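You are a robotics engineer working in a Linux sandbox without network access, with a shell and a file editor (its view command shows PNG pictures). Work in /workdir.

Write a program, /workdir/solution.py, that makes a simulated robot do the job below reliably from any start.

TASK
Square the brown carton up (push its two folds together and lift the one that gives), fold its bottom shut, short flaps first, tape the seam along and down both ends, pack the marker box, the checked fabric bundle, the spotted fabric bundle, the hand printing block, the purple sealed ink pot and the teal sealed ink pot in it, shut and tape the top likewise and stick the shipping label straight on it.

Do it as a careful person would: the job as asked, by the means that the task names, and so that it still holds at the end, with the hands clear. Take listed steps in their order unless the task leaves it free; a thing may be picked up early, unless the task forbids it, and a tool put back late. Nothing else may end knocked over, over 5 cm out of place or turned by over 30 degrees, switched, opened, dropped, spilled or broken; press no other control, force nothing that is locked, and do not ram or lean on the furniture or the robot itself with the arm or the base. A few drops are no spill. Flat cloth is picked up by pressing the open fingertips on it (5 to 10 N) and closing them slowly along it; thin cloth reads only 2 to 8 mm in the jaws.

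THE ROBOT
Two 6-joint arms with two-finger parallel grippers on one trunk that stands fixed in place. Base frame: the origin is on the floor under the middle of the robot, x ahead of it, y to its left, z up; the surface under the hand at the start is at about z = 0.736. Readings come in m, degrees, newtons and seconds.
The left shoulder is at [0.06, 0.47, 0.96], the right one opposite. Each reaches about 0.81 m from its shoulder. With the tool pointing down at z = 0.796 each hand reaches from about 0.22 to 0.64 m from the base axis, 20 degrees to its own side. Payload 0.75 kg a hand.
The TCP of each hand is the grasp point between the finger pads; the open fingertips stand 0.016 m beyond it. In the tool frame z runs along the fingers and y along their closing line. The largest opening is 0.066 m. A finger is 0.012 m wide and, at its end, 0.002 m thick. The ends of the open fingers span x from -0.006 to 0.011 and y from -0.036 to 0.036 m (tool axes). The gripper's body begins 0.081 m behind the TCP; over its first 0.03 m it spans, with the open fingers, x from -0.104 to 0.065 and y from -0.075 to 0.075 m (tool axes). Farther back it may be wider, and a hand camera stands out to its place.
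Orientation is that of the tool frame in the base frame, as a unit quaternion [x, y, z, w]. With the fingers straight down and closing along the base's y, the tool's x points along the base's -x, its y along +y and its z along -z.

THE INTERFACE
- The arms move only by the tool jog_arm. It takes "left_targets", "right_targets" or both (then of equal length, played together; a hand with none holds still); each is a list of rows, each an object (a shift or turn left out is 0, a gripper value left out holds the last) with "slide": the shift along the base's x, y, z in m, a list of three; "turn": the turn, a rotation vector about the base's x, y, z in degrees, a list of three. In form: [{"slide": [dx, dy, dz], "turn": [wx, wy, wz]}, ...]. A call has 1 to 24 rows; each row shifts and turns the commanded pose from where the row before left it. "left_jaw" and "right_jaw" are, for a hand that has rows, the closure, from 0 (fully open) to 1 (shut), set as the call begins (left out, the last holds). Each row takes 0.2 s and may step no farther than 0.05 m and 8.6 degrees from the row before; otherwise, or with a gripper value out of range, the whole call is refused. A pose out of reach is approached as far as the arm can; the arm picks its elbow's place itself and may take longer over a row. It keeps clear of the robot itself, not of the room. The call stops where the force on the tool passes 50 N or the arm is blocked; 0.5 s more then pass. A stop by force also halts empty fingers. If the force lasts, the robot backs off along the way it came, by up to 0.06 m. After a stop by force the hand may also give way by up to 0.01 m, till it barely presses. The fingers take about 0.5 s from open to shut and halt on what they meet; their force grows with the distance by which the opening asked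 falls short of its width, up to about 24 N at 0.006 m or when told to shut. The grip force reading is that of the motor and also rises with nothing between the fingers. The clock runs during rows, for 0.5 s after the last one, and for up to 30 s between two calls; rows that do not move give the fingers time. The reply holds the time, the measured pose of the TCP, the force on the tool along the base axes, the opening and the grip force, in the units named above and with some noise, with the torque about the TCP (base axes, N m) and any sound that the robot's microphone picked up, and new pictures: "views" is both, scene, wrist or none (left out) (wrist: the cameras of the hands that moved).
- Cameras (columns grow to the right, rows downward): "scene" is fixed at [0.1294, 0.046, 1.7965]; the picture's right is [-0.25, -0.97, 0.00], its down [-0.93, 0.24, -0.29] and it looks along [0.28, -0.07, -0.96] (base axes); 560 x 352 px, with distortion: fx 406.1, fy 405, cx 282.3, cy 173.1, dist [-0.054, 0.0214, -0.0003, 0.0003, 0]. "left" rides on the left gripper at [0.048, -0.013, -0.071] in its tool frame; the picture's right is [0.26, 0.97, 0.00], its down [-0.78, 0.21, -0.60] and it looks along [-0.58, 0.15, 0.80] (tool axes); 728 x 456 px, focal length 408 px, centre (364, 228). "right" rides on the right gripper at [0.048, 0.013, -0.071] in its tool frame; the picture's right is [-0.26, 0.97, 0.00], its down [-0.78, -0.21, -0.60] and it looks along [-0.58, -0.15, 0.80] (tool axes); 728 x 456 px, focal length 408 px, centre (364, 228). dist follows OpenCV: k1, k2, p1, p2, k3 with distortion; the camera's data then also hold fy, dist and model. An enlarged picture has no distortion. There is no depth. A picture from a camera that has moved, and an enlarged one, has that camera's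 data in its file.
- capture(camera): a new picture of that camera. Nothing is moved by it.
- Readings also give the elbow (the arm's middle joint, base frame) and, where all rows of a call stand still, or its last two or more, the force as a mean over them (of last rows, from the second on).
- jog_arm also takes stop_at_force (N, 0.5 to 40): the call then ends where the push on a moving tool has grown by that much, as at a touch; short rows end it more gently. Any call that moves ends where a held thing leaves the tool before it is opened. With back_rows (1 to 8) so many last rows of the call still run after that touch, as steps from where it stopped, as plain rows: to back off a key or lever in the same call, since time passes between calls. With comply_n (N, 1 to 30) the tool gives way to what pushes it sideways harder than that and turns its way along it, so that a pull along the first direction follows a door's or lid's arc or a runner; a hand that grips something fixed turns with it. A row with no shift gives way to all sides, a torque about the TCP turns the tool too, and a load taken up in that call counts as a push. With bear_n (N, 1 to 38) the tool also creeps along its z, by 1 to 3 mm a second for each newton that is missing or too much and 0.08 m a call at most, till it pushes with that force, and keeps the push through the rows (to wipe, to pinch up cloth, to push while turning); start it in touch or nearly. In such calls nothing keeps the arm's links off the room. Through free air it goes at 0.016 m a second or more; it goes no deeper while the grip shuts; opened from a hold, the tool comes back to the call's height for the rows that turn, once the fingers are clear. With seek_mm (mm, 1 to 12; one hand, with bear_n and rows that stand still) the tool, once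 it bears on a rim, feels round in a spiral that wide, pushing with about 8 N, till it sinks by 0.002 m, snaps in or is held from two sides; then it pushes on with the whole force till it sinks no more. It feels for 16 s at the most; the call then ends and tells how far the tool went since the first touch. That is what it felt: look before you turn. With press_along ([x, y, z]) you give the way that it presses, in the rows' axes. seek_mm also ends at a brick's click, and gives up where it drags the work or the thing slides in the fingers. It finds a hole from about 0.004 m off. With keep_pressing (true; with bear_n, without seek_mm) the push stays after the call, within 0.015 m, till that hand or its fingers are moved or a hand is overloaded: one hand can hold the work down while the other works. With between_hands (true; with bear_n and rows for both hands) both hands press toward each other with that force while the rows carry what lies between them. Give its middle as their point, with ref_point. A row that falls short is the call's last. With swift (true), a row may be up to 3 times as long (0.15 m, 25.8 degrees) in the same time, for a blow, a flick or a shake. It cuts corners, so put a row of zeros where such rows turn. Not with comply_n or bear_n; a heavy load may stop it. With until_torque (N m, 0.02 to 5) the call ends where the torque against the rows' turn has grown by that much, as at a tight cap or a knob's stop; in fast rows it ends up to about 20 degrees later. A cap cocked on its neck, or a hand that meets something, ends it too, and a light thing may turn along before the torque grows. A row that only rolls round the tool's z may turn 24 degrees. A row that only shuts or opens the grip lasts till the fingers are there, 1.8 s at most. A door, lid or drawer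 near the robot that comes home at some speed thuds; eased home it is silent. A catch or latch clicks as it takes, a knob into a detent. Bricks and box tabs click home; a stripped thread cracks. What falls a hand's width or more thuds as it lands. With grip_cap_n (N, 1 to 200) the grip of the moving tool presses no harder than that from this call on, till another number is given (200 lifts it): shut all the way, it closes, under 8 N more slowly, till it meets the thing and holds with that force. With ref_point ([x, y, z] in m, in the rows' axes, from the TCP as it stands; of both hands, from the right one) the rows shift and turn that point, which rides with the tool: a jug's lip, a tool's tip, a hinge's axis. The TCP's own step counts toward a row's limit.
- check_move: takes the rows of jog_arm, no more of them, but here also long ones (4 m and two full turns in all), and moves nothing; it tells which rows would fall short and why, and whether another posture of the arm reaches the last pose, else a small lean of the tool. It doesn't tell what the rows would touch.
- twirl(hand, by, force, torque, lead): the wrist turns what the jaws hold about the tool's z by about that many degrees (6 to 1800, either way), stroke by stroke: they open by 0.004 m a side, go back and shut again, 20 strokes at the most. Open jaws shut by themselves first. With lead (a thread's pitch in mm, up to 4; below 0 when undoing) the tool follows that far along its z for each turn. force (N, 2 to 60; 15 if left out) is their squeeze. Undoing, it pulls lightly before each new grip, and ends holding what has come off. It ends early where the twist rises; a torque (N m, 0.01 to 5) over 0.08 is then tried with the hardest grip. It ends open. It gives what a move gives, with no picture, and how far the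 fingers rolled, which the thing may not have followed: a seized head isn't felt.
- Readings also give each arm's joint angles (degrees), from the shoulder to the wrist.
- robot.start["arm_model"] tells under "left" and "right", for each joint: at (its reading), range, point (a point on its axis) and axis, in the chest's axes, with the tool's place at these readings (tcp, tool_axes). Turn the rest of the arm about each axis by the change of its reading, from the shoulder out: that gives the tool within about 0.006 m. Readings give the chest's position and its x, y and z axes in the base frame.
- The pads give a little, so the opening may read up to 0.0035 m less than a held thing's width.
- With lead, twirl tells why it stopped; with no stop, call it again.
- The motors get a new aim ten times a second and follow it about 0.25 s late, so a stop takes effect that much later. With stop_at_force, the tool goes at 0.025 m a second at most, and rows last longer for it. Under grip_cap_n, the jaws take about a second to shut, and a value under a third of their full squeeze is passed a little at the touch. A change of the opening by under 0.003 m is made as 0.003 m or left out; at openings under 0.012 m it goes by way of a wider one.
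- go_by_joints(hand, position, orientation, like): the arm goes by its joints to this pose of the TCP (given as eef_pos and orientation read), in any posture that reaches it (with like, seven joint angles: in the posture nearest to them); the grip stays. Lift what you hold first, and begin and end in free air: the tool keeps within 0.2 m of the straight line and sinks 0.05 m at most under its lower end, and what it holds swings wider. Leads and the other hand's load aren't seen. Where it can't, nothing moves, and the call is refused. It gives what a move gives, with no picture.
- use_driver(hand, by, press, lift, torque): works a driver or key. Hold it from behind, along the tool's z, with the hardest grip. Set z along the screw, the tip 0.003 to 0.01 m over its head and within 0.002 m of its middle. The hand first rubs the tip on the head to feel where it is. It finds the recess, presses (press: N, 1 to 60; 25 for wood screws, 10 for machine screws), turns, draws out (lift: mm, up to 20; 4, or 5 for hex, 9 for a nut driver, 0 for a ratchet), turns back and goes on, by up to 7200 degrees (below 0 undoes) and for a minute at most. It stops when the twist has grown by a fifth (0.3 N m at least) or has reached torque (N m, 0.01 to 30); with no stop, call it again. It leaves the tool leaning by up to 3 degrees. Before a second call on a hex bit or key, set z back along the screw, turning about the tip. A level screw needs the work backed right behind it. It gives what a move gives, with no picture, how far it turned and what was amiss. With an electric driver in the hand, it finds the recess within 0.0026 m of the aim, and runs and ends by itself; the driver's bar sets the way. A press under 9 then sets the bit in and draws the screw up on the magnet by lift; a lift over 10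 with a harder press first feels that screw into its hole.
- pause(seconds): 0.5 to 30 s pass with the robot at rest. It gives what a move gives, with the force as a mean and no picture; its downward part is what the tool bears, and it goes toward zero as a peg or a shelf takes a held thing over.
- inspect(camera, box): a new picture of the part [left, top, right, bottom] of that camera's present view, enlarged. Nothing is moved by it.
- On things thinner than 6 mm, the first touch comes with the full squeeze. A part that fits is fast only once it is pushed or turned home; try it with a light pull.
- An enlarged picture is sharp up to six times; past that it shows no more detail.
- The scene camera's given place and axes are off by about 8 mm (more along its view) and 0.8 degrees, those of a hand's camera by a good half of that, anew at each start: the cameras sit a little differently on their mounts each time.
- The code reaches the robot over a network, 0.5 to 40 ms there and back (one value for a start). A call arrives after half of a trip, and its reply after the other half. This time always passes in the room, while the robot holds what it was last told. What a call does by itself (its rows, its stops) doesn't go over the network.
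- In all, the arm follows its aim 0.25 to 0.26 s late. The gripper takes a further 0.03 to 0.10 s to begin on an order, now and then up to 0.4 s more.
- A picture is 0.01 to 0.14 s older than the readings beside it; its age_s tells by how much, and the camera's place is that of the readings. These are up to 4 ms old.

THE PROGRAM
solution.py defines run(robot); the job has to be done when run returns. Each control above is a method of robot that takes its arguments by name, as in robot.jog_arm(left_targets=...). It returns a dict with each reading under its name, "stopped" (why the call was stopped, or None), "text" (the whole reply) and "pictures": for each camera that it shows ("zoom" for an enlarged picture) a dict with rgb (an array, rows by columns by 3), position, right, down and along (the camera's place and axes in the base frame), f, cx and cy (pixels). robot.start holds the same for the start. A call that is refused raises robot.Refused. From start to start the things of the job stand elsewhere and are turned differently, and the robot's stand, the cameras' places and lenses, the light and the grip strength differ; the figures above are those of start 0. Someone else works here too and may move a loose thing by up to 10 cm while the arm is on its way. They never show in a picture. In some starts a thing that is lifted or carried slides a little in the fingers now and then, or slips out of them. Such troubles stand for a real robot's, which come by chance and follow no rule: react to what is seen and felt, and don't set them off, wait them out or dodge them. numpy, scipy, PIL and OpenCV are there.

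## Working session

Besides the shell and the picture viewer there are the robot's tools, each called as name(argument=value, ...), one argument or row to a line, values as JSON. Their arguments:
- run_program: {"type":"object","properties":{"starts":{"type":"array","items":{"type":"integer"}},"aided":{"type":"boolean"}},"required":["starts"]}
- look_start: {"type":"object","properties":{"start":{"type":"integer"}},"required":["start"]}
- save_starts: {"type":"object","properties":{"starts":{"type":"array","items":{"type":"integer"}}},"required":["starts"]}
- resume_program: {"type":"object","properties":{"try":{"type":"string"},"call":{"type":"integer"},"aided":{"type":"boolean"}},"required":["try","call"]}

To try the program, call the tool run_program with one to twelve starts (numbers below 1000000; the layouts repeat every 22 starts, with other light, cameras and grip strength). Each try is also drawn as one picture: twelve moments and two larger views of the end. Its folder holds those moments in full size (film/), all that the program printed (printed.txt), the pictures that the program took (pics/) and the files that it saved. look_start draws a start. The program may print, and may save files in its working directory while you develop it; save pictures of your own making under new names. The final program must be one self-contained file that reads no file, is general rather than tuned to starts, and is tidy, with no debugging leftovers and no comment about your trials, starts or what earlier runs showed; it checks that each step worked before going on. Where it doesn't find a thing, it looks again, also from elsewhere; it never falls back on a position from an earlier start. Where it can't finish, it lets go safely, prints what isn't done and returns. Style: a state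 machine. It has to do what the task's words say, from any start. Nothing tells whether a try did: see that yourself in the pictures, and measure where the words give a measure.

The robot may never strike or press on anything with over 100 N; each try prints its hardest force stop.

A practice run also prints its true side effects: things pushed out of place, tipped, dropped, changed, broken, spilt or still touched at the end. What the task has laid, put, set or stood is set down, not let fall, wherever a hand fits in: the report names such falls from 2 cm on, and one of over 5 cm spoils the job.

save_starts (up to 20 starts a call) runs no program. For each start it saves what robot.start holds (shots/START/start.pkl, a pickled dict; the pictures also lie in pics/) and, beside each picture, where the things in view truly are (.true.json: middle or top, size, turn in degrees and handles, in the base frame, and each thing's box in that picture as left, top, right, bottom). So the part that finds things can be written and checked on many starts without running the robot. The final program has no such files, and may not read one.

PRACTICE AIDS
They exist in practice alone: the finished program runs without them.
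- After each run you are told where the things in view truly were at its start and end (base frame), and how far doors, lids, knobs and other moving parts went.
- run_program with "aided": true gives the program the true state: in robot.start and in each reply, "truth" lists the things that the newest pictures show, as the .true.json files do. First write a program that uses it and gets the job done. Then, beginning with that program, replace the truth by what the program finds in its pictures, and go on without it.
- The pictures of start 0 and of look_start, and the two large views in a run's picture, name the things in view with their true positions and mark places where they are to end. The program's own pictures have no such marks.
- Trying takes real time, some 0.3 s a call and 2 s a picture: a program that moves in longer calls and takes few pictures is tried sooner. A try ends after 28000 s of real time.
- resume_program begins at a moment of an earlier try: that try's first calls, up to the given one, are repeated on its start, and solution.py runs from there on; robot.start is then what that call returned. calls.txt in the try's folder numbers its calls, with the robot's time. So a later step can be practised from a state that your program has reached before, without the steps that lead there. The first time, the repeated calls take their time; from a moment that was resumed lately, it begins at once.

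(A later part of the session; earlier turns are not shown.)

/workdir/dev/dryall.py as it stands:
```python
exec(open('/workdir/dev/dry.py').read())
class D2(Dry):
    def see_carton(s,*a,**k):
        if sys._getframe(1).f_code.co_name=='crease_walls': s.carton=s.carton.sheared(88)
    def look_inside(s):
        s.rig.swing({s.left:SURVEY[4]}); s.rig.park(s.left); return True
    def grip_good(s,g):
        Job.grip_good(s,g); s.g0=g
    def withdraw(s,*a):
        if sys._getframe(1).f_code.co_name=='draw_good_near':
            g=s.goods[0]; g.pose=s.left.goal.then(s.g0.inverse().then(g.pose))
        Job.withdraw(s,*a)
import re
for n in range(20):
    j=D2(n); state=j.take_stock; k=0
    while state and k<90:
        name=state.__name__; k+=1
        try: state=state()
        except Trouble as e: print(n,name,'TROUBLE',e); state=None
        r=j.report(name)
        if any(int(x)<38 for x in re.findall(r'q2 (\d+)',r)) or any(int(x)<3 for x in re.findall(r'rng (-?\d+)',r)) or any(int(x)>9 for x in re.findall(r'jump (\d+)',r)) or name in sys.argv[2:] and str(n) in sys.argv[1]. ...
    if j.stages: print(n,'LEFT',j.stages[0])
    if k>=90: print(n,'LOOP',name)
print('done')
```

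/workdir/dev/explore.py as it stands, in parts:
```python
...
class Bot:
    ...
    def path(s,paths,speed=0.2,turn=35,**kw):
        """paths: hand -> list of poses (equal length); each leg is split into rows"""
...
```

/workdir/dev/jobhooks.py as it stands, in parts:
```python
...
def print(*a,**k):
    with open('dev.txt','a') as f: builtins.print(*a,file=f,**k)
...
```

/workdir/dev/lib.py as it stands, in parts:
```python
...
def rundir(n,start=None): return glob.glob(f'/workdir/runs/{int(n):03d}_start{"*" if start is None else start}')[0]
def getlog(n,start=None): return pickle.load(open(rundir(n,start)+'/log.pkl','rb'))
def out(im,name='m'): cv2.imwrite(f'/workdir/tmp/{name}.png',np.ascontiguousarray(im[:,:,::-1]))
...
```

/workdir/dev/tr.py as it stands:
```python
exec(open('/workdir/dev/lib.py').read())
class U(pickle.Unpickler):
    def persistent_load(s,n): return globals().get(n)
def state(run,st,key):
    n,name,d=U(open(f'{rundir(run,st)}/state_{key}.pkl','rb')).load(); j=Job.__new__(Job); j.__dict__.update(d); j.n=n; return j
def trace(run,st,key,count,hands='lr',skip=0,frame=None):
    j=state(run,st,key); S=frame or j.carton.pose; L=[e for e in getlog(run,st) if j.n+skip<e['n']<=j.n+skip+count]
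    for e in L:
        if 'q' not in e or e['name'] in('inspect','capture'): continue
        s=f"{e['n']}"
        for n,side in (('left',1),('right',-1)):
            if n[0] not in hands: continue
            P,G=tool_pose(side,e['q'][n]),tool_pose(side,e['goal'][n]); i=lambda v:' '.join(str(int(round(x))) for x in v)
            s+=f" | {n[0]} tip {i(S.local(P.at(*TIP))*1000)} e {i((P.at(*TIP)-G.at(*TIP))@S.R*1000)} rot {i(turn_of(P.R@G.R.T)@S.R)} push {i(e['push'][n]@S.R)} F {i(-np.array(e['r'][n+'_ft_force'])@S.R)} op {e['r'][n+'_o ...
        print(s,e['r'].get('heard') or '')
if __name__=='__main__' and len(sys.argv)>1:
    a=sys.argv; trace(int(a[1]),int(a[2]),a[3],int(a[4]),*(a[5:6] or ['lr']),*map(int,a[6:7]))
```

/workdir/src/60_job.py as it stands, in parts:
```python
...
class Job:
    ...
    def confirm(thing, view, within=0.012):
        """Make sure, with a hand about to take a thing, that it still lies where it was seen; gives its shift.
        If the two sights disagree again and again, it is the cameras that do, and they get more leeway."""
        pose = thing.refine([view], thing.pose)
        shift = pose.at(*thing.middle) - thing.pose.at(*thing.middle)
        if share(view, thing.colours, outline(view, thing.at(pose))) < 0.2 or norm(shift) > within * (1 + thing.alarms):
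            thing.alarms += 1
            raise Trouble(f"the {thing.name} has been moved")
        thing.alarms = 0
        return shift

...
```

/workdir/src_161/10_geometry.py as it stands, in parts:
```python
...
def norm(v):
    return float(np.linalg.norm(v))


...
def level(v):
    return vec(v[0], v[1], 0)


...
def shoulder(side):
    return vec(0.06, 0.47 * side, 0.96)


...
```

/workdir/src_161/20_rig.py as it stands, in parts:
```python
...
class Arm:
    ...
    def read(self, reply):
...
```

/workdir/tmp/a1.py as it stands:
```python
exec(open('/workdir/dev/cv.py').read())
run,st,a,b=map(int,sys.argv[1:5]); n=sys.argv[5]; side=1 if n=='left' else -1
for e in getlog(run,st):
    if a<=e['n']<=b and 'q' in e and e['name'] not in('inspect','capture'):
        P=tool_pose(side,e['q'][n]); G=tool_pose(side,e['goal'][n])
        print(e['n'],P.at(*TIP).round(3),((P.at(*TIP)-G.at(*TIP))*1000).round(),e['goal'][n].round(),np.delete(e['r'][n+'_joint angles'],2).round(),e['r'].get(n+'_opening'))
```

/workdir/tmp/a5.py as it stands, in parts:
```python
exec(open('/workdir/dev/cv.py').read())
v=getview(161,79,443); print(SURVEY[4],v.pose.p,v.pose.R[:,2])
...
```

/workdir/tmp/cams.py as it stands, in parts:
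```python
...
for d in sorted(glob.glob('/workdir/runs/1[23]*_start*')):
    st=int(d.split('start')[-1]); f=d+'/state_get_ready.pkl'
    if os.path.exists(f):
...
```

```bash
cd /workdir; cp -r src src_162; sed -n 34,66p runs/162_start82/dev.txt | cut -c1-150; echo; sed -n 63,78p runs/162_start81/dev.txt | cut -c1-150; n=$(grep -E "== .* draw_good_near " runs/162_start81/dev.txt | cut -d' ' -f2); python3 tmp/a1.py 162 81 $n $((n+16)) left
```

```text
   near end rips 3 snaps 0 calls 9 [   2. -128.   -8.]
== 225 tape_seam t=331 k=0.83
   near half rips 7 snaps 0 calls 16 [-2. 12. 13.]
      lid l lag [-0. -2. -1.]
   far half rips 5 snaps 0 calls 14 [ -1. 126.   8.]
== 267 tape_far_end t=379 k=0.83
   far end rips 3 snaps 0 calls 6 [ -1. 133. -47.]
       
== 279 put_gun_back t=400 k=0.83
284 STOPPED stopped in row 16 (right hand): the held thing left the tool; the commanded pose is now the measured
put_gun_back: stopped in row 16 (right hand): the held thing left the tool; the commanded pose is now the measured one
== 284 review_flaps t=417 k=0.83
== 295 tidy_gun t=441 k=0.83
    tape g scene [0. 1.] 1 hand [-4.  1.] 1 sh 0.85
   red 0.21
311 STOPPED stopped in row 5 (right hand): the held thing left the tool; the commanded pose is now the measured 
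311 NOTE heard: thud
tidy_gun: stopped in row 5 (right hand): the held thing left the tool; the commanded pose is now the measured one
== 311 review_flaps1 t=469 k=0.83
== 320 tidy_gun1 t=483 k=0.83
    tape g hidden 0.39
    tape g hidden 0.39
    tape g hidden 0.40
    tape g hidden 0.40
    tape g hidden 0.40
    tape g hidden 0.40
    tape g hidden 0.40
    tape g hidden 0.40
    tape g hidden 0.40
    tape g scene [ 0. -1.] -3 hand [-3. -1.] 0 sh 0.88
    tape g scene [-1.  0.] 0 hand [-5.  1.] 0 sh 0.81
   red 0.3
== 399 review_flaps2 t=610 k=0.83

== 381 take_good t=558 k=0.73
      card 0.97 hid 0.00 table 0.016   382  seen [ 0.385 -0.004] 2 th 90/None err [ 1. -4.  3.] 0.4 t90 
      site off 4 0
== 384 draw_good_near t=558 k=0.73
    marker scene [-0. -1.] -1 hand [-1. -0.] 2 sh 0.65
draw_good_near: the left hand cannot reach [0.67 0.24 0.76]
== 392 review_good t=569 k=0.73
      card 0.97 hid 0.00 table 0.016   400  seen [ 0.385 -0.004] 2 th 90/None err [ 1. -4.  3.] 0.4 t90 
      site off 4 0
== 400 take_good1 t=582 k=0.73
      card 0.97 hid 0.00 table 0.016   401  seen [ 0.385 -0.004] 2 th 90/None err [ 1. -4.  3.] 0.4 t90 
      site off 4 0
== 403 draw_good_near1 t=582 k=0.73
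    marker scene [-1. -0.] 0 hand [-1.  1.] 3 sh 0.63
== 422 take_good2 t=614 k=0.73
      card 0.97 hid 0.00 table 0.016   423  seen [ 0.385 -0.004] 2 th 90/None err [ 1. -4.  3.] 0.4 t90 
385 [0.608 0.258 0.978] [1. 1. 1.] [ 11.  36.  55.  32.  75. -79.] [ 11.  37.  54.  30.  76. -77.] 0.0656
386 [0.668 0.237 0.786] [ 0.  2. -1.] [ 12.  65.  38.  34.  65. -84.] [ 12.  65.  38.  33.  64. -82.] 0.0656
387 [0.669 0.233 0.789] [ 1. -1.  2.] [ 12.  65.  38.  34.  65. -84.] [ 12.  66.  36.  32.  65. -82.] 0.0656
388 [0.668 0.234 0.784] [ 0. -0. -3.] [ 12.  65.  38.  34.  65. -84.] [ 12.  65.  37.  32.  64. -82.] 0.0656
389 [0.668 0.234 0.786] [-1. -0. -1.] [ 12.  65.  38.  34.  65. -84.] [ 12.  65.  38.  33.  64. -82.] 0.0656
391 [0.668 0.234 0.771] [-0. -0.  2.] [ 12.  67.  37.  34.  64. -85.] [ 12.  67.  37.  33.  64. -83.] 0.0656
392 [0.67  0.234 0.758] [ 1. -1.  2.] [ 12.  68.  37.  35.  63. -86.] [ 12.  68.  37.  33.  62. -84.] 0.0656
393 [0.668 0.233 0.759] [-0. -1.  3.] [ 12.  68.  37.  35.  63. -86.] [ 12.  68.  37.  33.  63. -84.] 0.0656
394 [0.668 0.233 0.759] [-0. -1.  3.] [ 12.  68.  37.  35.  63. -86.] [ 12.  68.  37.  33.  63. -84.] 0.0656
395 [0.658 0.266 0.815] [-2. -1. -1.] [  9.  58.  47.  35.  65. -88.] [  9.  57.  48.  34.  64. -87.] 0.0656
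396 [0.581 0.279 1.065] [-0. -0. -6.] [  9.  30.  48.  31.  87. -73.] [  9.  31.  48.  30.  87. -71.] 0.0656
397 [0.238 0.52  1.082] [-0.  1. -1.] [-15. -32. 112.   0. 100. -15.] [-15. -32. 112.  -1. 100. -14.] 0.0656
398 [0.236 0.519 1.082] [-2.  0. -1.] [-15. -32. 112.   0. 100. -15.] [-15. -32. 112.  -1. 100. -14.] 0.0656
399 [0.236 0.519 1.082] [-2.  0. -1.] [-15. -32. 112.   0. 100. -15.] [-15. -32. 112.  -1. 100. -14.] 0.0656
```

View /workdir/runs/162_start82/film.png

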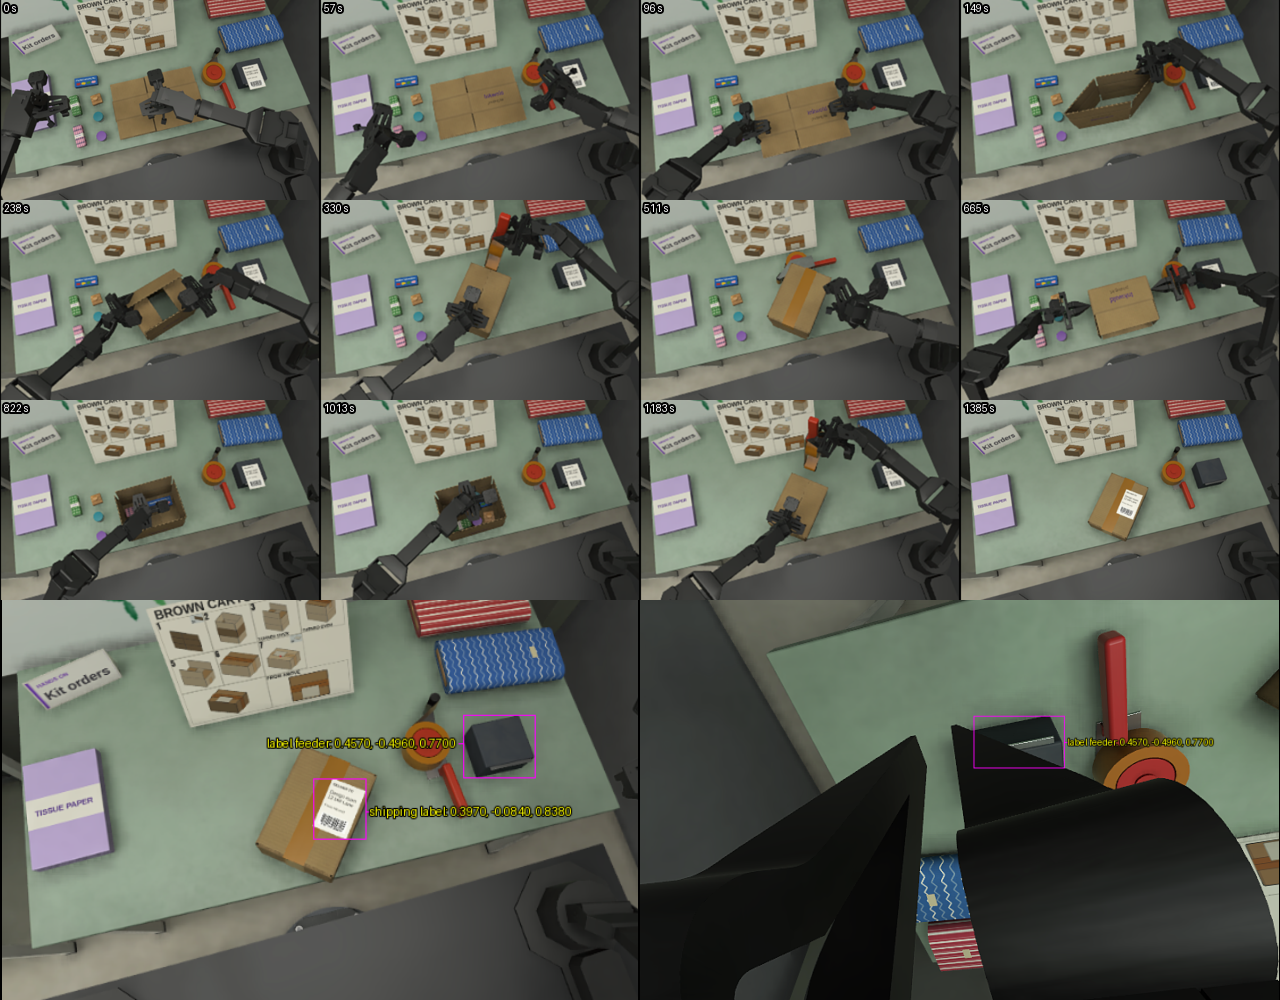

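```bash
cd /workdir; cat > tmp/a6.py <<'E'
exec(open('/workdir/dev/cv.py').read())
import re
for d in sorted(glob.glob('/workdir/runs/1[3-6]*_start*')):
    if not os.path.exists(d+'/dev.txt') or not os.path.exists(d+'/log.pkl'): continue
    T=open(d+'/dev.txt').read()
    if 'has been moved' not in T or not os.path.exists(d+'/state_get_ready.pkl'): continue
    L=pickle.load(open(d+'/log.pkl','rb'))
    for m in re.finditer(r'\n\w+: the (.*) has been moved\n== (\d+)',T):
        name,n=m[1],int(m[2])
        if 'carton' in name or 'pot' in name: continue
        ts=[(e['n'],t) for e in L for t in (e['r'].get('truth') or []) if name in t['name'] and e['n']<=n+14]
        a,b=ts[0][1],ts[-1][1]; side=1 if a['centre'][1]>0 else -1
        r=lambda t:round(norm(level(t['centre']-shoulder(side))),3)
        print(d.split('/')[-1],name[:6],a['centre'][:2],a['yaw'],b['centre'][:2],b['yaw'],r(a),r(b),round(norm(np.subtract(a['centre'],b['centre']))*1000))
E
python3 tmp/a6.py | sort -k2,2 | awk '!s[$2$3$4$6$7]++'
```

```text
135_start28 checke [0.404, 0.323] -90.0 [0.461, 0.376] -90.0 0.374 0.412 78
136_start41 checke [0.367, 0.36] -84.0 [0.323, 0.395] -85.0 0.326 0.273 56
136_start49 checke [0.383, 0.335] -86.0 [0.426, 0.393] -84.0 0.35 0.374 72
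144_start1047 checke [0.4, 0.452] -44.0 [0.4, 0.452] -44.0 0.34 0.34 0
151_start1095 checke [0.398, 0.3] -62.0 [0.421, 0.394] -60.0 0.378 0.369 97
152_start68 checke [0.368, 0.347] -82.0 [0.328, 0.427] -80.0 0.332 0.271 89
161_start69 checke [0.325, 0.412] -70.0 [0.388, 0.393] -70.0 0.271 0.337 66
161_start80 checke [0.323, 0.401] -91.0 [0.292, 0.311] -94.0 0.272 0.281 95
162_start87 checke [0.356, 0.367] -83.0 [0.365, 0.463] -83.0 0.313 0.305 96
136_start45 marker [0.611, 0.305] -89.0 [0.626, 0.254] -90.0 0.575 0.606 53
136_start50 marker [0.652, 0.235] -99.0 [0.711, 0.262] -99.0 0.637 0.683 65
151_start1047 marker [0.685, 0.385] -125.0 [0.693, 0.289] -129.0 0.631 0.658 96
152_start1037 marker [0.657, 0.293] -104.0 [0.618, 0.23] -105.0 0.623 0.607 74
152_start66 marker [0.609, 0.271] -94.0 [0.622, 0.18] -95.0 0.584 0.632 92
161_start72 marker [0.652, 0.235] -99.0 [0.654, 0.172] -99.0 0.637 0.665 63
162_start82 marker [0.633, 0.264] -96.0 [0.614, 0.216] -96.0 0.609 0.609 52
162_start91 marker [0.657, 0.293] -104.0 [0.671, 0.259] -72.0 0.623 0.646 37
161_start72 shippi [0.404, -0.51] -95.0 [0.404, -0.51] -95.0 0.346 0.346 0
136_start52 tape g [0.501, -0.276] 10.0 [0.522, -0.296] 13.0 0.482 0.494 29
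144_start1090 tape g [0.483, -0.317] -3.0 [0.486, -0.316] -4.0 0.45 0.453 3
144_start1095 tape g [0.476, -0.398] -10.0 [0.487, -0.4] -12.0 0.422 0.433 11
151_start58 tape g [0.583, -0.278] -6.0 [0.583, -0.278] -6.0 0.557 0.557 0
```

```bash
cd /workdir; ls; diff -r src src_162 && echo same; wc -l src/*.py; timeout 550 python3 dev/dryall.py 99 2>&1 | tail -20
```

```text
__pycache__
cal
dev
montage.py
pics
runs
shots
solution.py
src
src_081
src_097
src_103
src_106
src_110
src_114
src_128
src_133
src_135
src_136
src_144
src_151
src_152
src_161
src_162
src_old
start0
tmp
same
   240 src/10_geometry.py
   352 src/20_rig.py
   163 src/30_calibration.py
   156 src/40_sight.py
    99 src/45_things.py
   205 src/50_carton.py
  1321 src/60_job.py
  2536 total
13 stand_up       t=361 | R q2 18 q4 12 rng 7 jump 8
13 stow_good      t=499 | L q2 36 q4 83 rng 12 jump 7
done
```

```bash
cd /workdir; cat src/10_geometry.py src/20_rig.py
```

```text
"""Erect, pack, tape and label a carton with two arms."""

import itertools
import math
from collections import Counter, namedtuple
from functools import cached_property

import cv2
import numpy as np
from scipy import optimize, sparse
from scipy.spatial.transform import Rotation


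class Trouble(Exception):
    """A step did not work."""


# ---------------------------------------------------------------- geometry
# Lengths are in metres and angles in degrees.

X, Y, UP = np.eye(3)


def vec(*values):
    return np.array(values, float)


def norm(v):
    return float(np.linalg.norm(v))


def unit(v):
    return np.asarray(v, float) / norm(v)


def sin(angle):
    return math.sin(math.radians(angle))


def cos(angle):
    return math.cos(math.radians(angle))


def atan2(y, x):
    return math.degrees(math.atan2(y, x))


def wrap(angle, period=360.0):
    return (angle + period / 2) % period - period / 2


def heading(angle):
    return vec(cos(angle), sin(angle), 0)


def bearing(v):
    return atan2(v[1], v[0])


def level(v):
    return vec(v[0], v[1], 0)


def rot(axis, angle):
    x, y, z = unit(axis)
    cross = np.array([[0, -z, y], [z, 0, -x], [-y, x, 0]])
    return np.eye(3) + sin(angle) * cross + (1 - cos(angle)) * cross @ cross


def turned(turn):
    return Rotation.from_rotvec(turn, degrees=True).as_matrix()


def turn_of(axes):
    return Rotation.from_matrix(axes).as_rotvec(degrees=True)


def frame(z, y):
    """Axes with the given z, and a y as near to the given one as may be."""
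    z = unit(z)
    y = unit(y - z * (y @ z))
    return np.column_stack([np.cross(y, z), y, z])


def pitched(direction, tilt):
    """Tool axes that lean from straight down toward a level direction, with the jaws closing across it."""
    return frame(direction * sin(tilt) - UP * cos(tilt), np.cross(UP, direction))


class Pose(namedtuple("Pose", "p R")):
    """A place and a set of axes."""

    @property
    def yaw(self):
        return bearing(self.R[:, 0])

    def at(self, *local):
        return self.p + self.R @ vec(*local)

    def points(self, local):
        return self.p + np.asarray(local) @ self.R.T

    def local(self, points):
        return (np.asarray(points) - self.p) @ self.R

    def then(self, other):
        return Pose(self.p + self.R @ other.p, self.R @ other.R)

    def inverse(self):
        return Pose(-self.R.T @ self.p, self.R.T)

    def moved(self, shift):
        return Pose(self.p + shift, self.R)

    def swung(self, point, axis, angle):
        R = rot(axis, angle)
        return Pose(point + R @ (self.p - point), R @ self.R)

    def toward(self, other, share):
        return Pose(self.p + share * (other.p - self.p), turned(share * turn_of(other.R @ self.R.T)) @ self.R)


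def placed(x, y, z, yaw):
    return Pose(vec(x, y, z), rot(UP, yaw))


TIP, RAIL = vec(0.0025, 0, 0.016), vec(0, 0, -0.086)
WIDE, SHUT = 0.066, 0.0
WAYS = np.array([heading(angle) * cos(rise) + UP * sin(rise) for angle in range(0, 360, 5) for rise in (0, 35)] + [UP])


def tip_at(point, axes, aside=0.0):
    """The tool pose that brings the fingers' end to a place; `aside` picks a point on their closing line."""
    return Pose(point - axes @ (TIP + aside * Y), axes)


def fingers(opening):
    """Points all over each finger, in the tool frame."""
    sections = [(np.interp(back, [0, 0.065], [0.006, 0.027]), np.interp(back, [0, 0.06], [0.002, 0.027]), back)
                for back in np.linspace(0, 0.09, 10)]
    return [TIP + [(x, side * (opening / 2 + y), -back) for wide, thick, back in sections for x in (-wide, 0, wide) for y in (0, thick)]
            for side in (1, -1)]


def hand_points(opening):
    """The same for the whole hand."""
    points = list(itertools.product((-0.018, 0.018), np.linspace(-0.075, 0.075, 11), (0.09, 0.114)))
    for x, back in ((0.04, 0.086), (0.064, 0.086), (0.064, 0.108), (-0.05, 0.11), (-0.078, 0.11), (-0.106, 0.112), (-0.115, 0.133)):
        points += [(x, y, back) for y in (-0.024, 0, 0.024)]
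    return np.vstack([*fingers(opening), np.array(points) * vec(1, 1, -1) + TIP * UP])


def clearance(points, pieces):
    """About how far the points keep from the nearest of some convex pieces that stand on the table."""
    extents = points @ WAYS.T
    return float(min((extents - (piece @ WAYS.T).max(0)).max(1).min() for piece in pieces))


# -------------------------------------------------------------- kinematics
# Joint vectors leave out the fixed third joint. `side` is 1 for the left arm and -1 for the right.

JOINT_RANGE = np.array([[-175, 175], [-104, 70], [2, 178], [-175, 175], [-105, 126], [-175, 175]], float)
UPPER_ARM, FOREARM, HAND = vec(0.06, 0, 0.3), 0.3, 0.1997
READY, FOLDED = vec(-15, -32, 112, 0, 100, -15), vec(-5, -80, 165, 0, 30, -15)


def shoulder(side):
    return vec(0.06, 0.47 * side, 0.96)


def linkage(side, q):
    """The tool pose, and each joint's axis and a point on it."""
    waist = rot(UP, -side * q[0])
    upper = waist @ rot(Y, q[1])
    fore = upper @ rot(Y, q[2])
    rolled = fore @ rot(UP, -side * q[3])
    tool = rolled @ rot(Y, q[4]) @ rot(UP, -side * q[5])
    elbow = shoulder(side) + upper @ UPPER_ARM
    wrist = elbow + fore[:, 2] * FOREARM
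    axes = np.array([-side * UP, waist[:, 1], waist[:, 1], -side * fore[:, 2], rolled[:, 1], -side * tool[:, 2]])
    points = np.array([shoulder(side), shoulder(side), elbow, wrist, wrist, wrist])
    return Pose(wrist + tool[:, 2] * HAND, tool), axes, points


def tool_pose(side, q):
    return linkage(side, q)[0]


def arm_pieces(side, q):
    """An arm's rough shape, as convex pieces."""
    tool, _, points = linkage(side, q)
    ball = np.array([heading(angle) * cos(rise) + UP * sin(rise) for angle in range(0, 360, 45) for rise in (-50, 0, 50)])
    knots = [centre + radius * ball for centre, radius in zip((*points[1:4], tool.at(*RAIL), tool.at(*TIP)),
                                                              (0.03, 0.05, 0.05, 0.07, 0.025))]
    block = tool.points(list(itertools.product((-0.115, 0), (-0.03, 0.03), (-0.095, -0.14))))
    return [np.vstack(pair) for pair in zip(knots, knots[1:])] + [block]


def joints_for(side, pose, near=None):
    """Joint angles for a tool pose, and how far they stay inside their ranges (negative out of reach)."""
    d = pose.at(0, 0, -HAND) - shoulder(side)
    a, b = norm(UPPER_ARM), FOREARM
    c = min(max(norm(d), 0.02), a + b - 1e-6)
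    crank = atan2(UPPER_ARM[0], UPPER_ARM[2])
    lift = atan2(norm(d[:2]), d[2]) - math.degrees(math.acos((a * a + c * c - b * b) / (2 * a * c))) - crank
    bend = 180 - math.degrees(math.acos((a * a + b * b - c * c) / (2 * a * b))) + crank
    W = (rot(UP, bearing(d)) @ rot(Y, lift + bend)).T @ pose.R
    q = vec(-side * bearing(d), lift, bend, -side * atan2(W[1, 2], W[0, 2]),
            atan2(norm(W[:2, 2]), W[2, 2]), -side * atan2(W[2, 1], -W[2, 0]))
    if near is not None:
        flipped = q * vec(1, 1, 1, 1, -1, 1) + vec(0, 0, 0, 180, 0, 180)
        q = min((near + wrap(option - near) for option in (q, flipped)), key=lambda o: np.abs(o - near).sum())
    margin = min((q - JOINT_RANGE[:, 0]).min(), (JOINT_RANGE[:, 1] - q).min())
    return q, float(min(margin, 1000 * (a + b - norm(d))))


def posture(side, pose, bend=1):
    """Joint angles for a tool pose, with the wrist bent down (1) or up (-1)."""
    q = joints_for(side, pose)[0]
    if bend < 0:
        q = wrap(q * vec(1, 1, 1, 1, -1, 1) + vec(0, 0, 0, 180, 0, 180))
    return q


def ease(q):
    """How far a posture stays from the joints' ends, from a stretched elbow and from a straight wrist."""
    return float(min((q - JOINT_RANGE[:, 0]).min() - 8, (JOINT_RANGE[:, 1] - q).min() - 8, q[2] - 42, abs(q[4]) - 12))


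def weight_torques(side, q):
    """The torques (N m) with which the arm's own weight loads its joints."""
    tool, axes, points = linkage(side, q)
    base, elbow, wrist = points[1:4]
    masses = ((1, 0.8, base + 0.63 * (elbow - base)), (2, 0.33, elbow + 0.37 * (wrist - elbow)),
              (3, 0.42, elbow + 0.83 * (wrist - elbow)), (4, 0.12, tool.at(0, 0, -0.153)),
              (5, 0.55, tool.at(-0.012, 0, -0.1)))
    torques = np.zeros(6)
    for joint, mass, centre in masses:
        torques[:joint + 1] += (np.cross(centre - points, -9.81 * mass * UP) * axes).sum(1)[:joint + 1]
    return torques


# ----------------------------------------------------------------- cameras

# Colours are log(red / green) and log(blue / green), less the same of the table's top.
PALETTE = {"table": (0, 0), "grey": (0.13, 0.1), "card": (0.34, -0.2), "tape": (0.55, -0.8), "red": (1.1, 0),
           "blue": (-0.47, 0.58), "teal": (-0.5, 0.16), "purple": (0.38, 0.62), "pink": (0.42, 0.25),
           "green": (-0.3, -0.3), "lilac": (0.22, 0.35)}


class View:
    """A picture, the pose of its camera (axes: right, down, along), how the table looks to that camera, and the
    pieces of the arms that may be in the way."""

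    def __init__(self, picture, pose, tint=None, arms=()):
        self.rgb, self.pose, self.tint, self.arms = picture["rgb"], pose, tint, list(arms)
        self.f = vec(picture["f"], picture.get("fy") or picture["f"])
        self.centre = vec(picture["cx"], picture["cy"]) - 0.5
        self.dist = picture.get("dist")

    def project(self, points):
        d = self.pose.local(points)
        xy = d[..., :2] / np.maximum(d[..., 2:], 1e-3)
        if self.dist is not None:
            r2 = (xy ** 2).sum(-1, keepdims=True)
            xy = xy * (1 + r2 * (self.dist[0] + r2 * self.dist[1]))
        return self.centre + self.f * xy

    def rays(self, pixels):
        xy = (np.asarray(pixels, float) - self.centre) / self.f
        if self.dist is not None:
            r2 = (xy ** 2).sum(-1, keepdims=True)
            xy = xy / (1 + r2 * (self.dist[0] + r2 * self.dist[1]))
        return np.concatenate([xy, np.ones_like(xy[..., :1])], -1) @ self.pose.R.T

    def at_height(self, pixels, z):
        rays = self.rays(pixels)
        return self.pose.p + rays * ((z - self.pose.p[2]) / rays[..., 2:])

    def shows(self, pixels, border=2):
        rows, columns = self.rgb.shape[:2]
        return ((pixels >= border) & (pixels <= vec(columns, rows) - 1 - border)).all(-1)

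    @cached_property
    def shades(self):
        """Each pixel's two colour numbers and its log brightness."""
        red, green, blue = cv2.split(np.log(cv2.GaussianBlur(np.float32(self.rgb), (0, 0), 0.8) + 4))
        return np.dstack([red - green, blue - green, green])

    def shades_at(self, points):
        columns, rows = np.int32(np.clip(self.project(points), 0, vec(*self.rgb.shape[1::-1]) - 1)).T
        return self.shades[rows, columns]

    @cached_property
    def colours(self):
        shades = self.shades - self.tint
        nearest = np.argmin([((shades[..., :2] - colour) ** 2).sum(-1) for colour in PALETTE.values()], axis=0)
        colours = {name: nearest == index for index, name in enumerate(PALETTE)}
        colours["table"] &= shades[..., 2] > -0.8
        paper = np.uint8(colours["grey"] & (shades[..., 2] > 0))
        colours["white"] = cv2.morphologyEx(paper, cv2.MORPH_CLOSE, np.ones((7, 7), np.uint8)) > 0
        return colours

    def painted(self, *names):
        return np.any([self.colours[name] for name in names], axis=0)

    def evidence(self, colours):
        return np.float32(self.painted(*colours)) - np.float32(self.painted("table"))


def stated_pose(picture):
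    u, _, vt = np.linalg.svd(np.column_stack([picture["right"], picture["down"], picture["along"]]))
    return Pose(np.array(picture["position"], float), u @ vt)


def scene_camera(stated, error):
    return Pose(stated.p + error[:3], turned(error[3:]) @ stated.R)


def hand_camera(side, q, stated, error):
    """Where a hand's camera truly is; `error` holds the joints' zero errors and the shift and turn of its mount."""
    on_tool = tool_pose(side, q).inverse().then(stated)
    return tool_pose(side, q + error[:6]).then(Pose(on_tool.p + error[6:9], turned(error[9:]) @ on_tool.R))


# -------------------------------------------------------------------- arms

class Arm:
    """One arm: its readings, corrected to true poses, and what it has been told."""

    SAG = vec(0, 0.22, -0.17, 0, 0, 0), vec(0, 0.146, 0.162, 0.69, 0.16, 0.66)
    FRICTION = vec(0.1, 0.2, 0.16, 0.1, 0.2, 0.19), vec(0, 0.083, 0.079, 0.2, 0.064, 0)
    STIFFNESS = vec(73, 220, 260, 57, 100, 9.5)

    def __init__(self, name, side):
        self.name, self.side = name, side
        self.error = np.zeros(12)
        self.push_point, self.jaw, self.parked = TIP, WIDE, READY
        self.reading = self.read_q = self.opening = self.tint = self.table = None
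        self.aim = self.goal_q = self.push = self.twist = self.trim = self.strain = self.driven = None

    def read(self, reply):
        name = self.name
        self.reading = Pose(np.array(reply[name + "_eef_pos"], float),
                            Rotation.from_quat(reply[name + "_orientation"]).as_matrix())
        coarse = np.delete(reply[name + "_joint angles"], 2)
        fine = joints_for(self.side, self.reading, coarse)[0]
        self.read_q = fine if abs(coarse[4]) > 8 else np.r_[fine[:3], coarse[3:]]
        self.opening = reply[name + "_opening"]

    @property
    def q(self):
        return self.read_q + self.error[:6]

    @property
    def pose(self):
        return tool_pose(self.side, self.q)

    @property
    def goal(self):
        return tool_pose(self.side, self.goal_q)

    @property
    def holds(self):
        return self.jaw == SHUT and self.opening > 0.0012

    def rest(self):
        """Take note that the robot now aims at the pose where the arm stands."""
        self.aim, self.goal_q = self.reading, self.q
        self.strain = np.zeros(6)
        self.relax()

    def relax(self, push=(0, 0, 0)):
        """From the next move on, press with nothing but the given force."""
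        self.push, self.twist, self.trim, self.driven = vec(*push), np.zeros(3), np.zeros(6), np.zeros(6)

    def correct(self, gain):
        """Trim the aim by what the joints now miss their goal."""
        miss = self.goal_q - self.q
        wanting = np.abs(miss) > vec(0.06, 0.08, 0.08, 0.25, 0.2, 0.4)
        self.trim = np.clip(self.trim + gain * miss * wanting, -3, 3)
        self.driven = np.where(wanting, np.sign(miss), self.driven)

    def levers(self, q):
        tool, axes, points = linkage(self.side, q)
        return np.cross(axes, tool.at(*self.push_point) - points)

    def lag(self):
        return self.goal.at(*self.push_point) - self.pose.at(*self.push_point)

    def give(self, direction):
        """How far the hand yields along a direction for each newton."""
        return float(((self.levers(self.goal_q) @ direction) ** 2 / self.STIFFNESS).sum())

    def aims(self, track):
        """The poses to command so that the joints follow a track in spite of sag, friction and the push wanted."""
        torques = self.levers(track[-1]) @ self.push + linkage(self.side, track[-1])[1] @ self.twist
        strains = np.linspace(self.strain, self.trim + np.degrees(torques / self.STIFFNESS), len(track) + 1)
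        aims = []
        for q, strain in zip(track, strains[1:]):
            self.driven = np.clip(self.driven + (q - self.goal_q) / 0.1, -1, 1)
            self.goal_q, self.strain = q, strain
            load = weight_torques(self.side, q)
            lead = (self.FRICTION[0] + self.FRICTION[1] * np.abs(load)) * self.driven - self.SAG[0] - self.SAG[1] * load
            aims.append(tool_pose(self.side, q - self.error[:6] + lead + strain))
        return aims

    def row_to(self, aim):
        row = {"slide": (aim.p - self.aim.p).tolist(), "turn": turn_of(aim.R @ self.aim.R.T).tolist()}
        self.aim = aim
        return row


def steps_between(a, b, slide, turn):
    return math.ceil(max(norm(b.p - a.p) / slide, norm(turn_of(b.R @ a.R.T)) / turn, 1e-9))


def subdivided(paths, slide, turn):
    """Paths of equal length, given from their starts, in steps that are small enough and keep time."""
    steps = {arm: [] for arm in paths}
    for leg in range(1, len(next(iter(paths.values())))):
        count = max(steps_between(path[leg - 1], path[leg], slide, turn) for path in paths.values())
        for arm, path in paths.items():
            steps[arm] += [path[leg - 1].toward(path[leg], step / count) for step in range(1, count + 1)]
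    return steps


def evened(tracks, most=7):
    """Joint tracks of equal length, given from their starts, with more steps where a joint would turn fast."""
    jumps = np.max([np.abs(np.diff(track, axis=0)).max(1) for track in tracks.values()], axis=0)
    return {arm: [q for a, b, jump in zip(track, track[1:], jumps) for q in np.linspace(a, b, int(jump / most) + 2)[1:]]
            for arm, track in tracks.items()}


class Rig:
    """The robot, moved and seen in true coordinates."""

    ROW_TIME, MAX_ROWS, MAX_SLIDE, MAX_TURN = 0.2, 24, 0.049, 8.5

    def __init__(self, robot):
        self.robot = robot
        self.left, self.right = self.arms = Arm("left", 1), Arm("right", -1)
        self.scene_error, self.scene_tint = np.zeros(6), None
        self.scene_picture = robot.start["pictures"]["scene"]
        self.reply, self.sounds, self.longest_slide = None, Counter(), self.MAX_SLIDE
        self.note(robot.start)
        view = self.view_of(self.scene_picture)
        for arm in self.arms:
            arm.rest()
            if hidden(view, [WORKING_PLACE], arm_pieces(arm.side, READY)) > 0.04:
                arm.parked = FOLDED

    def note(self, reply):
        self.sounds.update((reply.get("heard") or "").split(", "))
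        if "left_eef_pos" in reply:
            self.reply = reply
            for arm in self.arms:
                arm.read(reply)

    def call(self, control, **arguments):
        try:
            reply = getattr(self.robot, control)(**arguments)
        except self.robot.Refused as refusal:
            raise Trouble(f"{control} was refused: {refusal}") from refusal
        self.note(reply)
        return reply

    def drive(self, arms, control, **arguments):
        """A call that moves arms. If it fails, they are left aiming at where they stand; after a stop, both are,
        and the next moves are gentle."""
        try:
            reply = self.call(control, **arguments)
            if reply["stopped"]:
                arms, self.longest_slide = self.arms, 0.007
                raise Trouble(reply["stopped"])
            if "out of reach" in reply["text"]:
                raise Trouble("a pose was out of reach")
        except Trouble:
            for arm in arms:
                arm.rest()
            raise

    def go_by_joints(self, arm, q):
        """Go to a posture through free air; afterwards the robot's aim is known exactly."""
        arm.aim = arm.aims([q])[0]
        self.drive([arm], "go_by_joints", hand=arm.name, position=arm.aim.p.tolist(), like=np.insert(q, 2, 0).tolist(),
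                   orientation=Rotation.from_matrix(arm.aim.R).as_quat().tolist())

    def cross(self, arm, track, **options):
        """Play a joint track in free air; where the wrist passes through straight, only going by joints works."""
        track = np.vstack([arm.goal_q, track])
        bend = track[:, 4] * np.sign(track[-1, 4])
        if bend.min() < 0:
            before = max(np.flatnonzero(bend < -12), default=0)
            after = min(np.flatnonzero(bend > 12), default=len(track) - 1)
            self.play({arm: track[:before + 1]}, **options)
            self.go_by_joints(arm, track[after])
            track = track[after:]
        self.play({arm: track}, **options)

    def play(self, tracks, jaws=None, **options):
        """Play joint tracks of equal length, a row for each entry; `jaws` gives openings."""
        for arm in tracks.keys() & (jaws or {}):
            arm.jaw, options[arm.name + "_jaw"] = jaws[arm], 1 - jaws[arm] / WIDE
        aims = subdivided({arm: [arm.aim] + arm.aims(track) for arm, track in tracks.items()},
                          self.longest_slide, self.MAX_TURN)
        self.longest_slide = min(1.2 * self.longest_slide, self.MAX_SLIDE)
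        length = len(next(iter(aims.values())))
        for part in np.array_split(np.arange(length), math.ceil(length / self.MAX_ROWS)):
            rows = {arm.name + "_targets": [arm.row_to(aims[arm][i]) for i in part] for arm in tracks}
            self.drive(tracks, "jog_arm", **rows, **options)

    def pace(self, speed):
        """The shift and the turn of a row at a speed."""
        return speed * self.ROW_TIME, float(np.clip(speed * self.ROW_TIME * 230, 2, 7))

    def move(self, paths, speed=0.15, **options):
        """Take each hand straight to a pose, or through a list of poses; all hands keep step."""
        paths = {arm: [arm.goal] + ([path] if isinstance(path, Pose) else list(path)) for arm, path in paths.items()}
        tracks = {arm: [arm.goal_q] for arm in paths}
        for arm, poses in subdivided(paths, *self.pace(speed)).items():
            for pose in poses:
                q, margin = joints_for(arm.side, pose, tracks[arm][-1])
                if margin < 0:
                    raise Trouble(f"the {arm.name} hand cannot reach {np.round(pose.p, 2)}")
                tracks[arm].append(q)
        self.play(evened(tracks), **options)

    def swing(self, postures, speed=0.2, **options):
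        """Take each arm to a posture by even turns of its joints."""
        rows = 1
        for arm, q in postures.items():
            if (q < JOINT_RANGE[:, 0]).any() or (q > JOINT_RANGE[:, 1]).any() or q[2] < 20:
                raise Trouble(f"the {arm.name} arm cannot take the posture {np.round(q)}")
            if arm.goal_q[1] < -60 and q is not READY:
                self.swing({arm: READY})
            if q[4] * arm.goal_q[4] < 0:
                straight = arm.goal_q + (q - arm.goal_q) * arm.goal_q[4] / (arm.goal_q[4] - q[4])
                bent = vec(0, 0, 0, 0, math.copysign(12, q[4]), 0)
                self.swing({arm: straight - bent}, speed, **options)
                self.go_by_joints(arm, straight + bent)
            way = {arm: [tool_pose(arm.side, q) for q in np.linspace(arm.goal_q, q, 3)]}
            rows = max(rows, len(subdivided(way, *self.pace(speed))[arm]), math.ceil(np.abs(q - arm.goal_q).max() / 8))
        self.play({arm: np.linspace(arm.goal_q, q, rows + 1)[1:] for arm, q in postures.items()}, **options)

    def park(self, *arms):
        """Take arms out of the way, and out of the scene camera's sight."""
        for arm in arms:
            arm.relax()
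        self.swing(dict.fromkeys(arms, READY))
        for arm in arms:
            if (arm.parked != READY).any():
                self.swing({arm: arm.parked})

    def hold(self, *arms, rows=1, **options):
        self.play({arm: [arm.goal_q] * rows for arm in arms}, **options)

    def grip(self, openings, **options):
        self.hold(*openings, rows=3, jaws=openings, **options)

    def settle(self, *arms, within=0.0012, tries=3, gain=0.85):
        """Trim the aim of hands that stand in free air until they are where they were sent."""
        for _ in range(tries):
            off = [arm for arm in arms if norm(arm.lag()) > within]
            if not off:
                return
            for arm in off:
                arm.correct(gain)
            self.hold(*off)

    def view_of(self, picture, arm=None):
        stated = stated_pose(picture)
        others = [piece for other in self.arms if other is not arm for piece in arm_pieces(other.side, other.q)]
        if arm is None:
            return View(picture, scene_camera(stated, self.scene_error), self.scene_tint, others)
        own = [arm.pose.points(finger) for finger in fingers(arm.opening)]
        return View(picture, hand_camera(arm.side, arm.read_q, stated, arm.error), arm.tint, others + own)

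    def look(self, arm):
        return self.view_of(self.call("capture", camera=arm.name)["pictures"][arm.name], arm)

    def enlarge(self, centre, radius):
        """The scene camera's picture of what lies within a radius of a point, as the robot gives it."""
        whole = self.view_of(self.scene_picture)
        size = vec(*whole.rgb.shape[1::-1])
        half = np.minimum(whole.f[0] * radius / norm(centre - whole.pose.p) * size / size[1], size / 2)
        middle = np.clip(whole.project(centre), half, size - half)
        box = [int(round(v)) for v in (*(middle - half), *(middle + half))]
        return self.call("inspect", camera="scene", box=box)["pictures"]["zoom"]

    def overlook(self, centre, radius):
        return self.view_of(self.enlarge(centre, radius))
```

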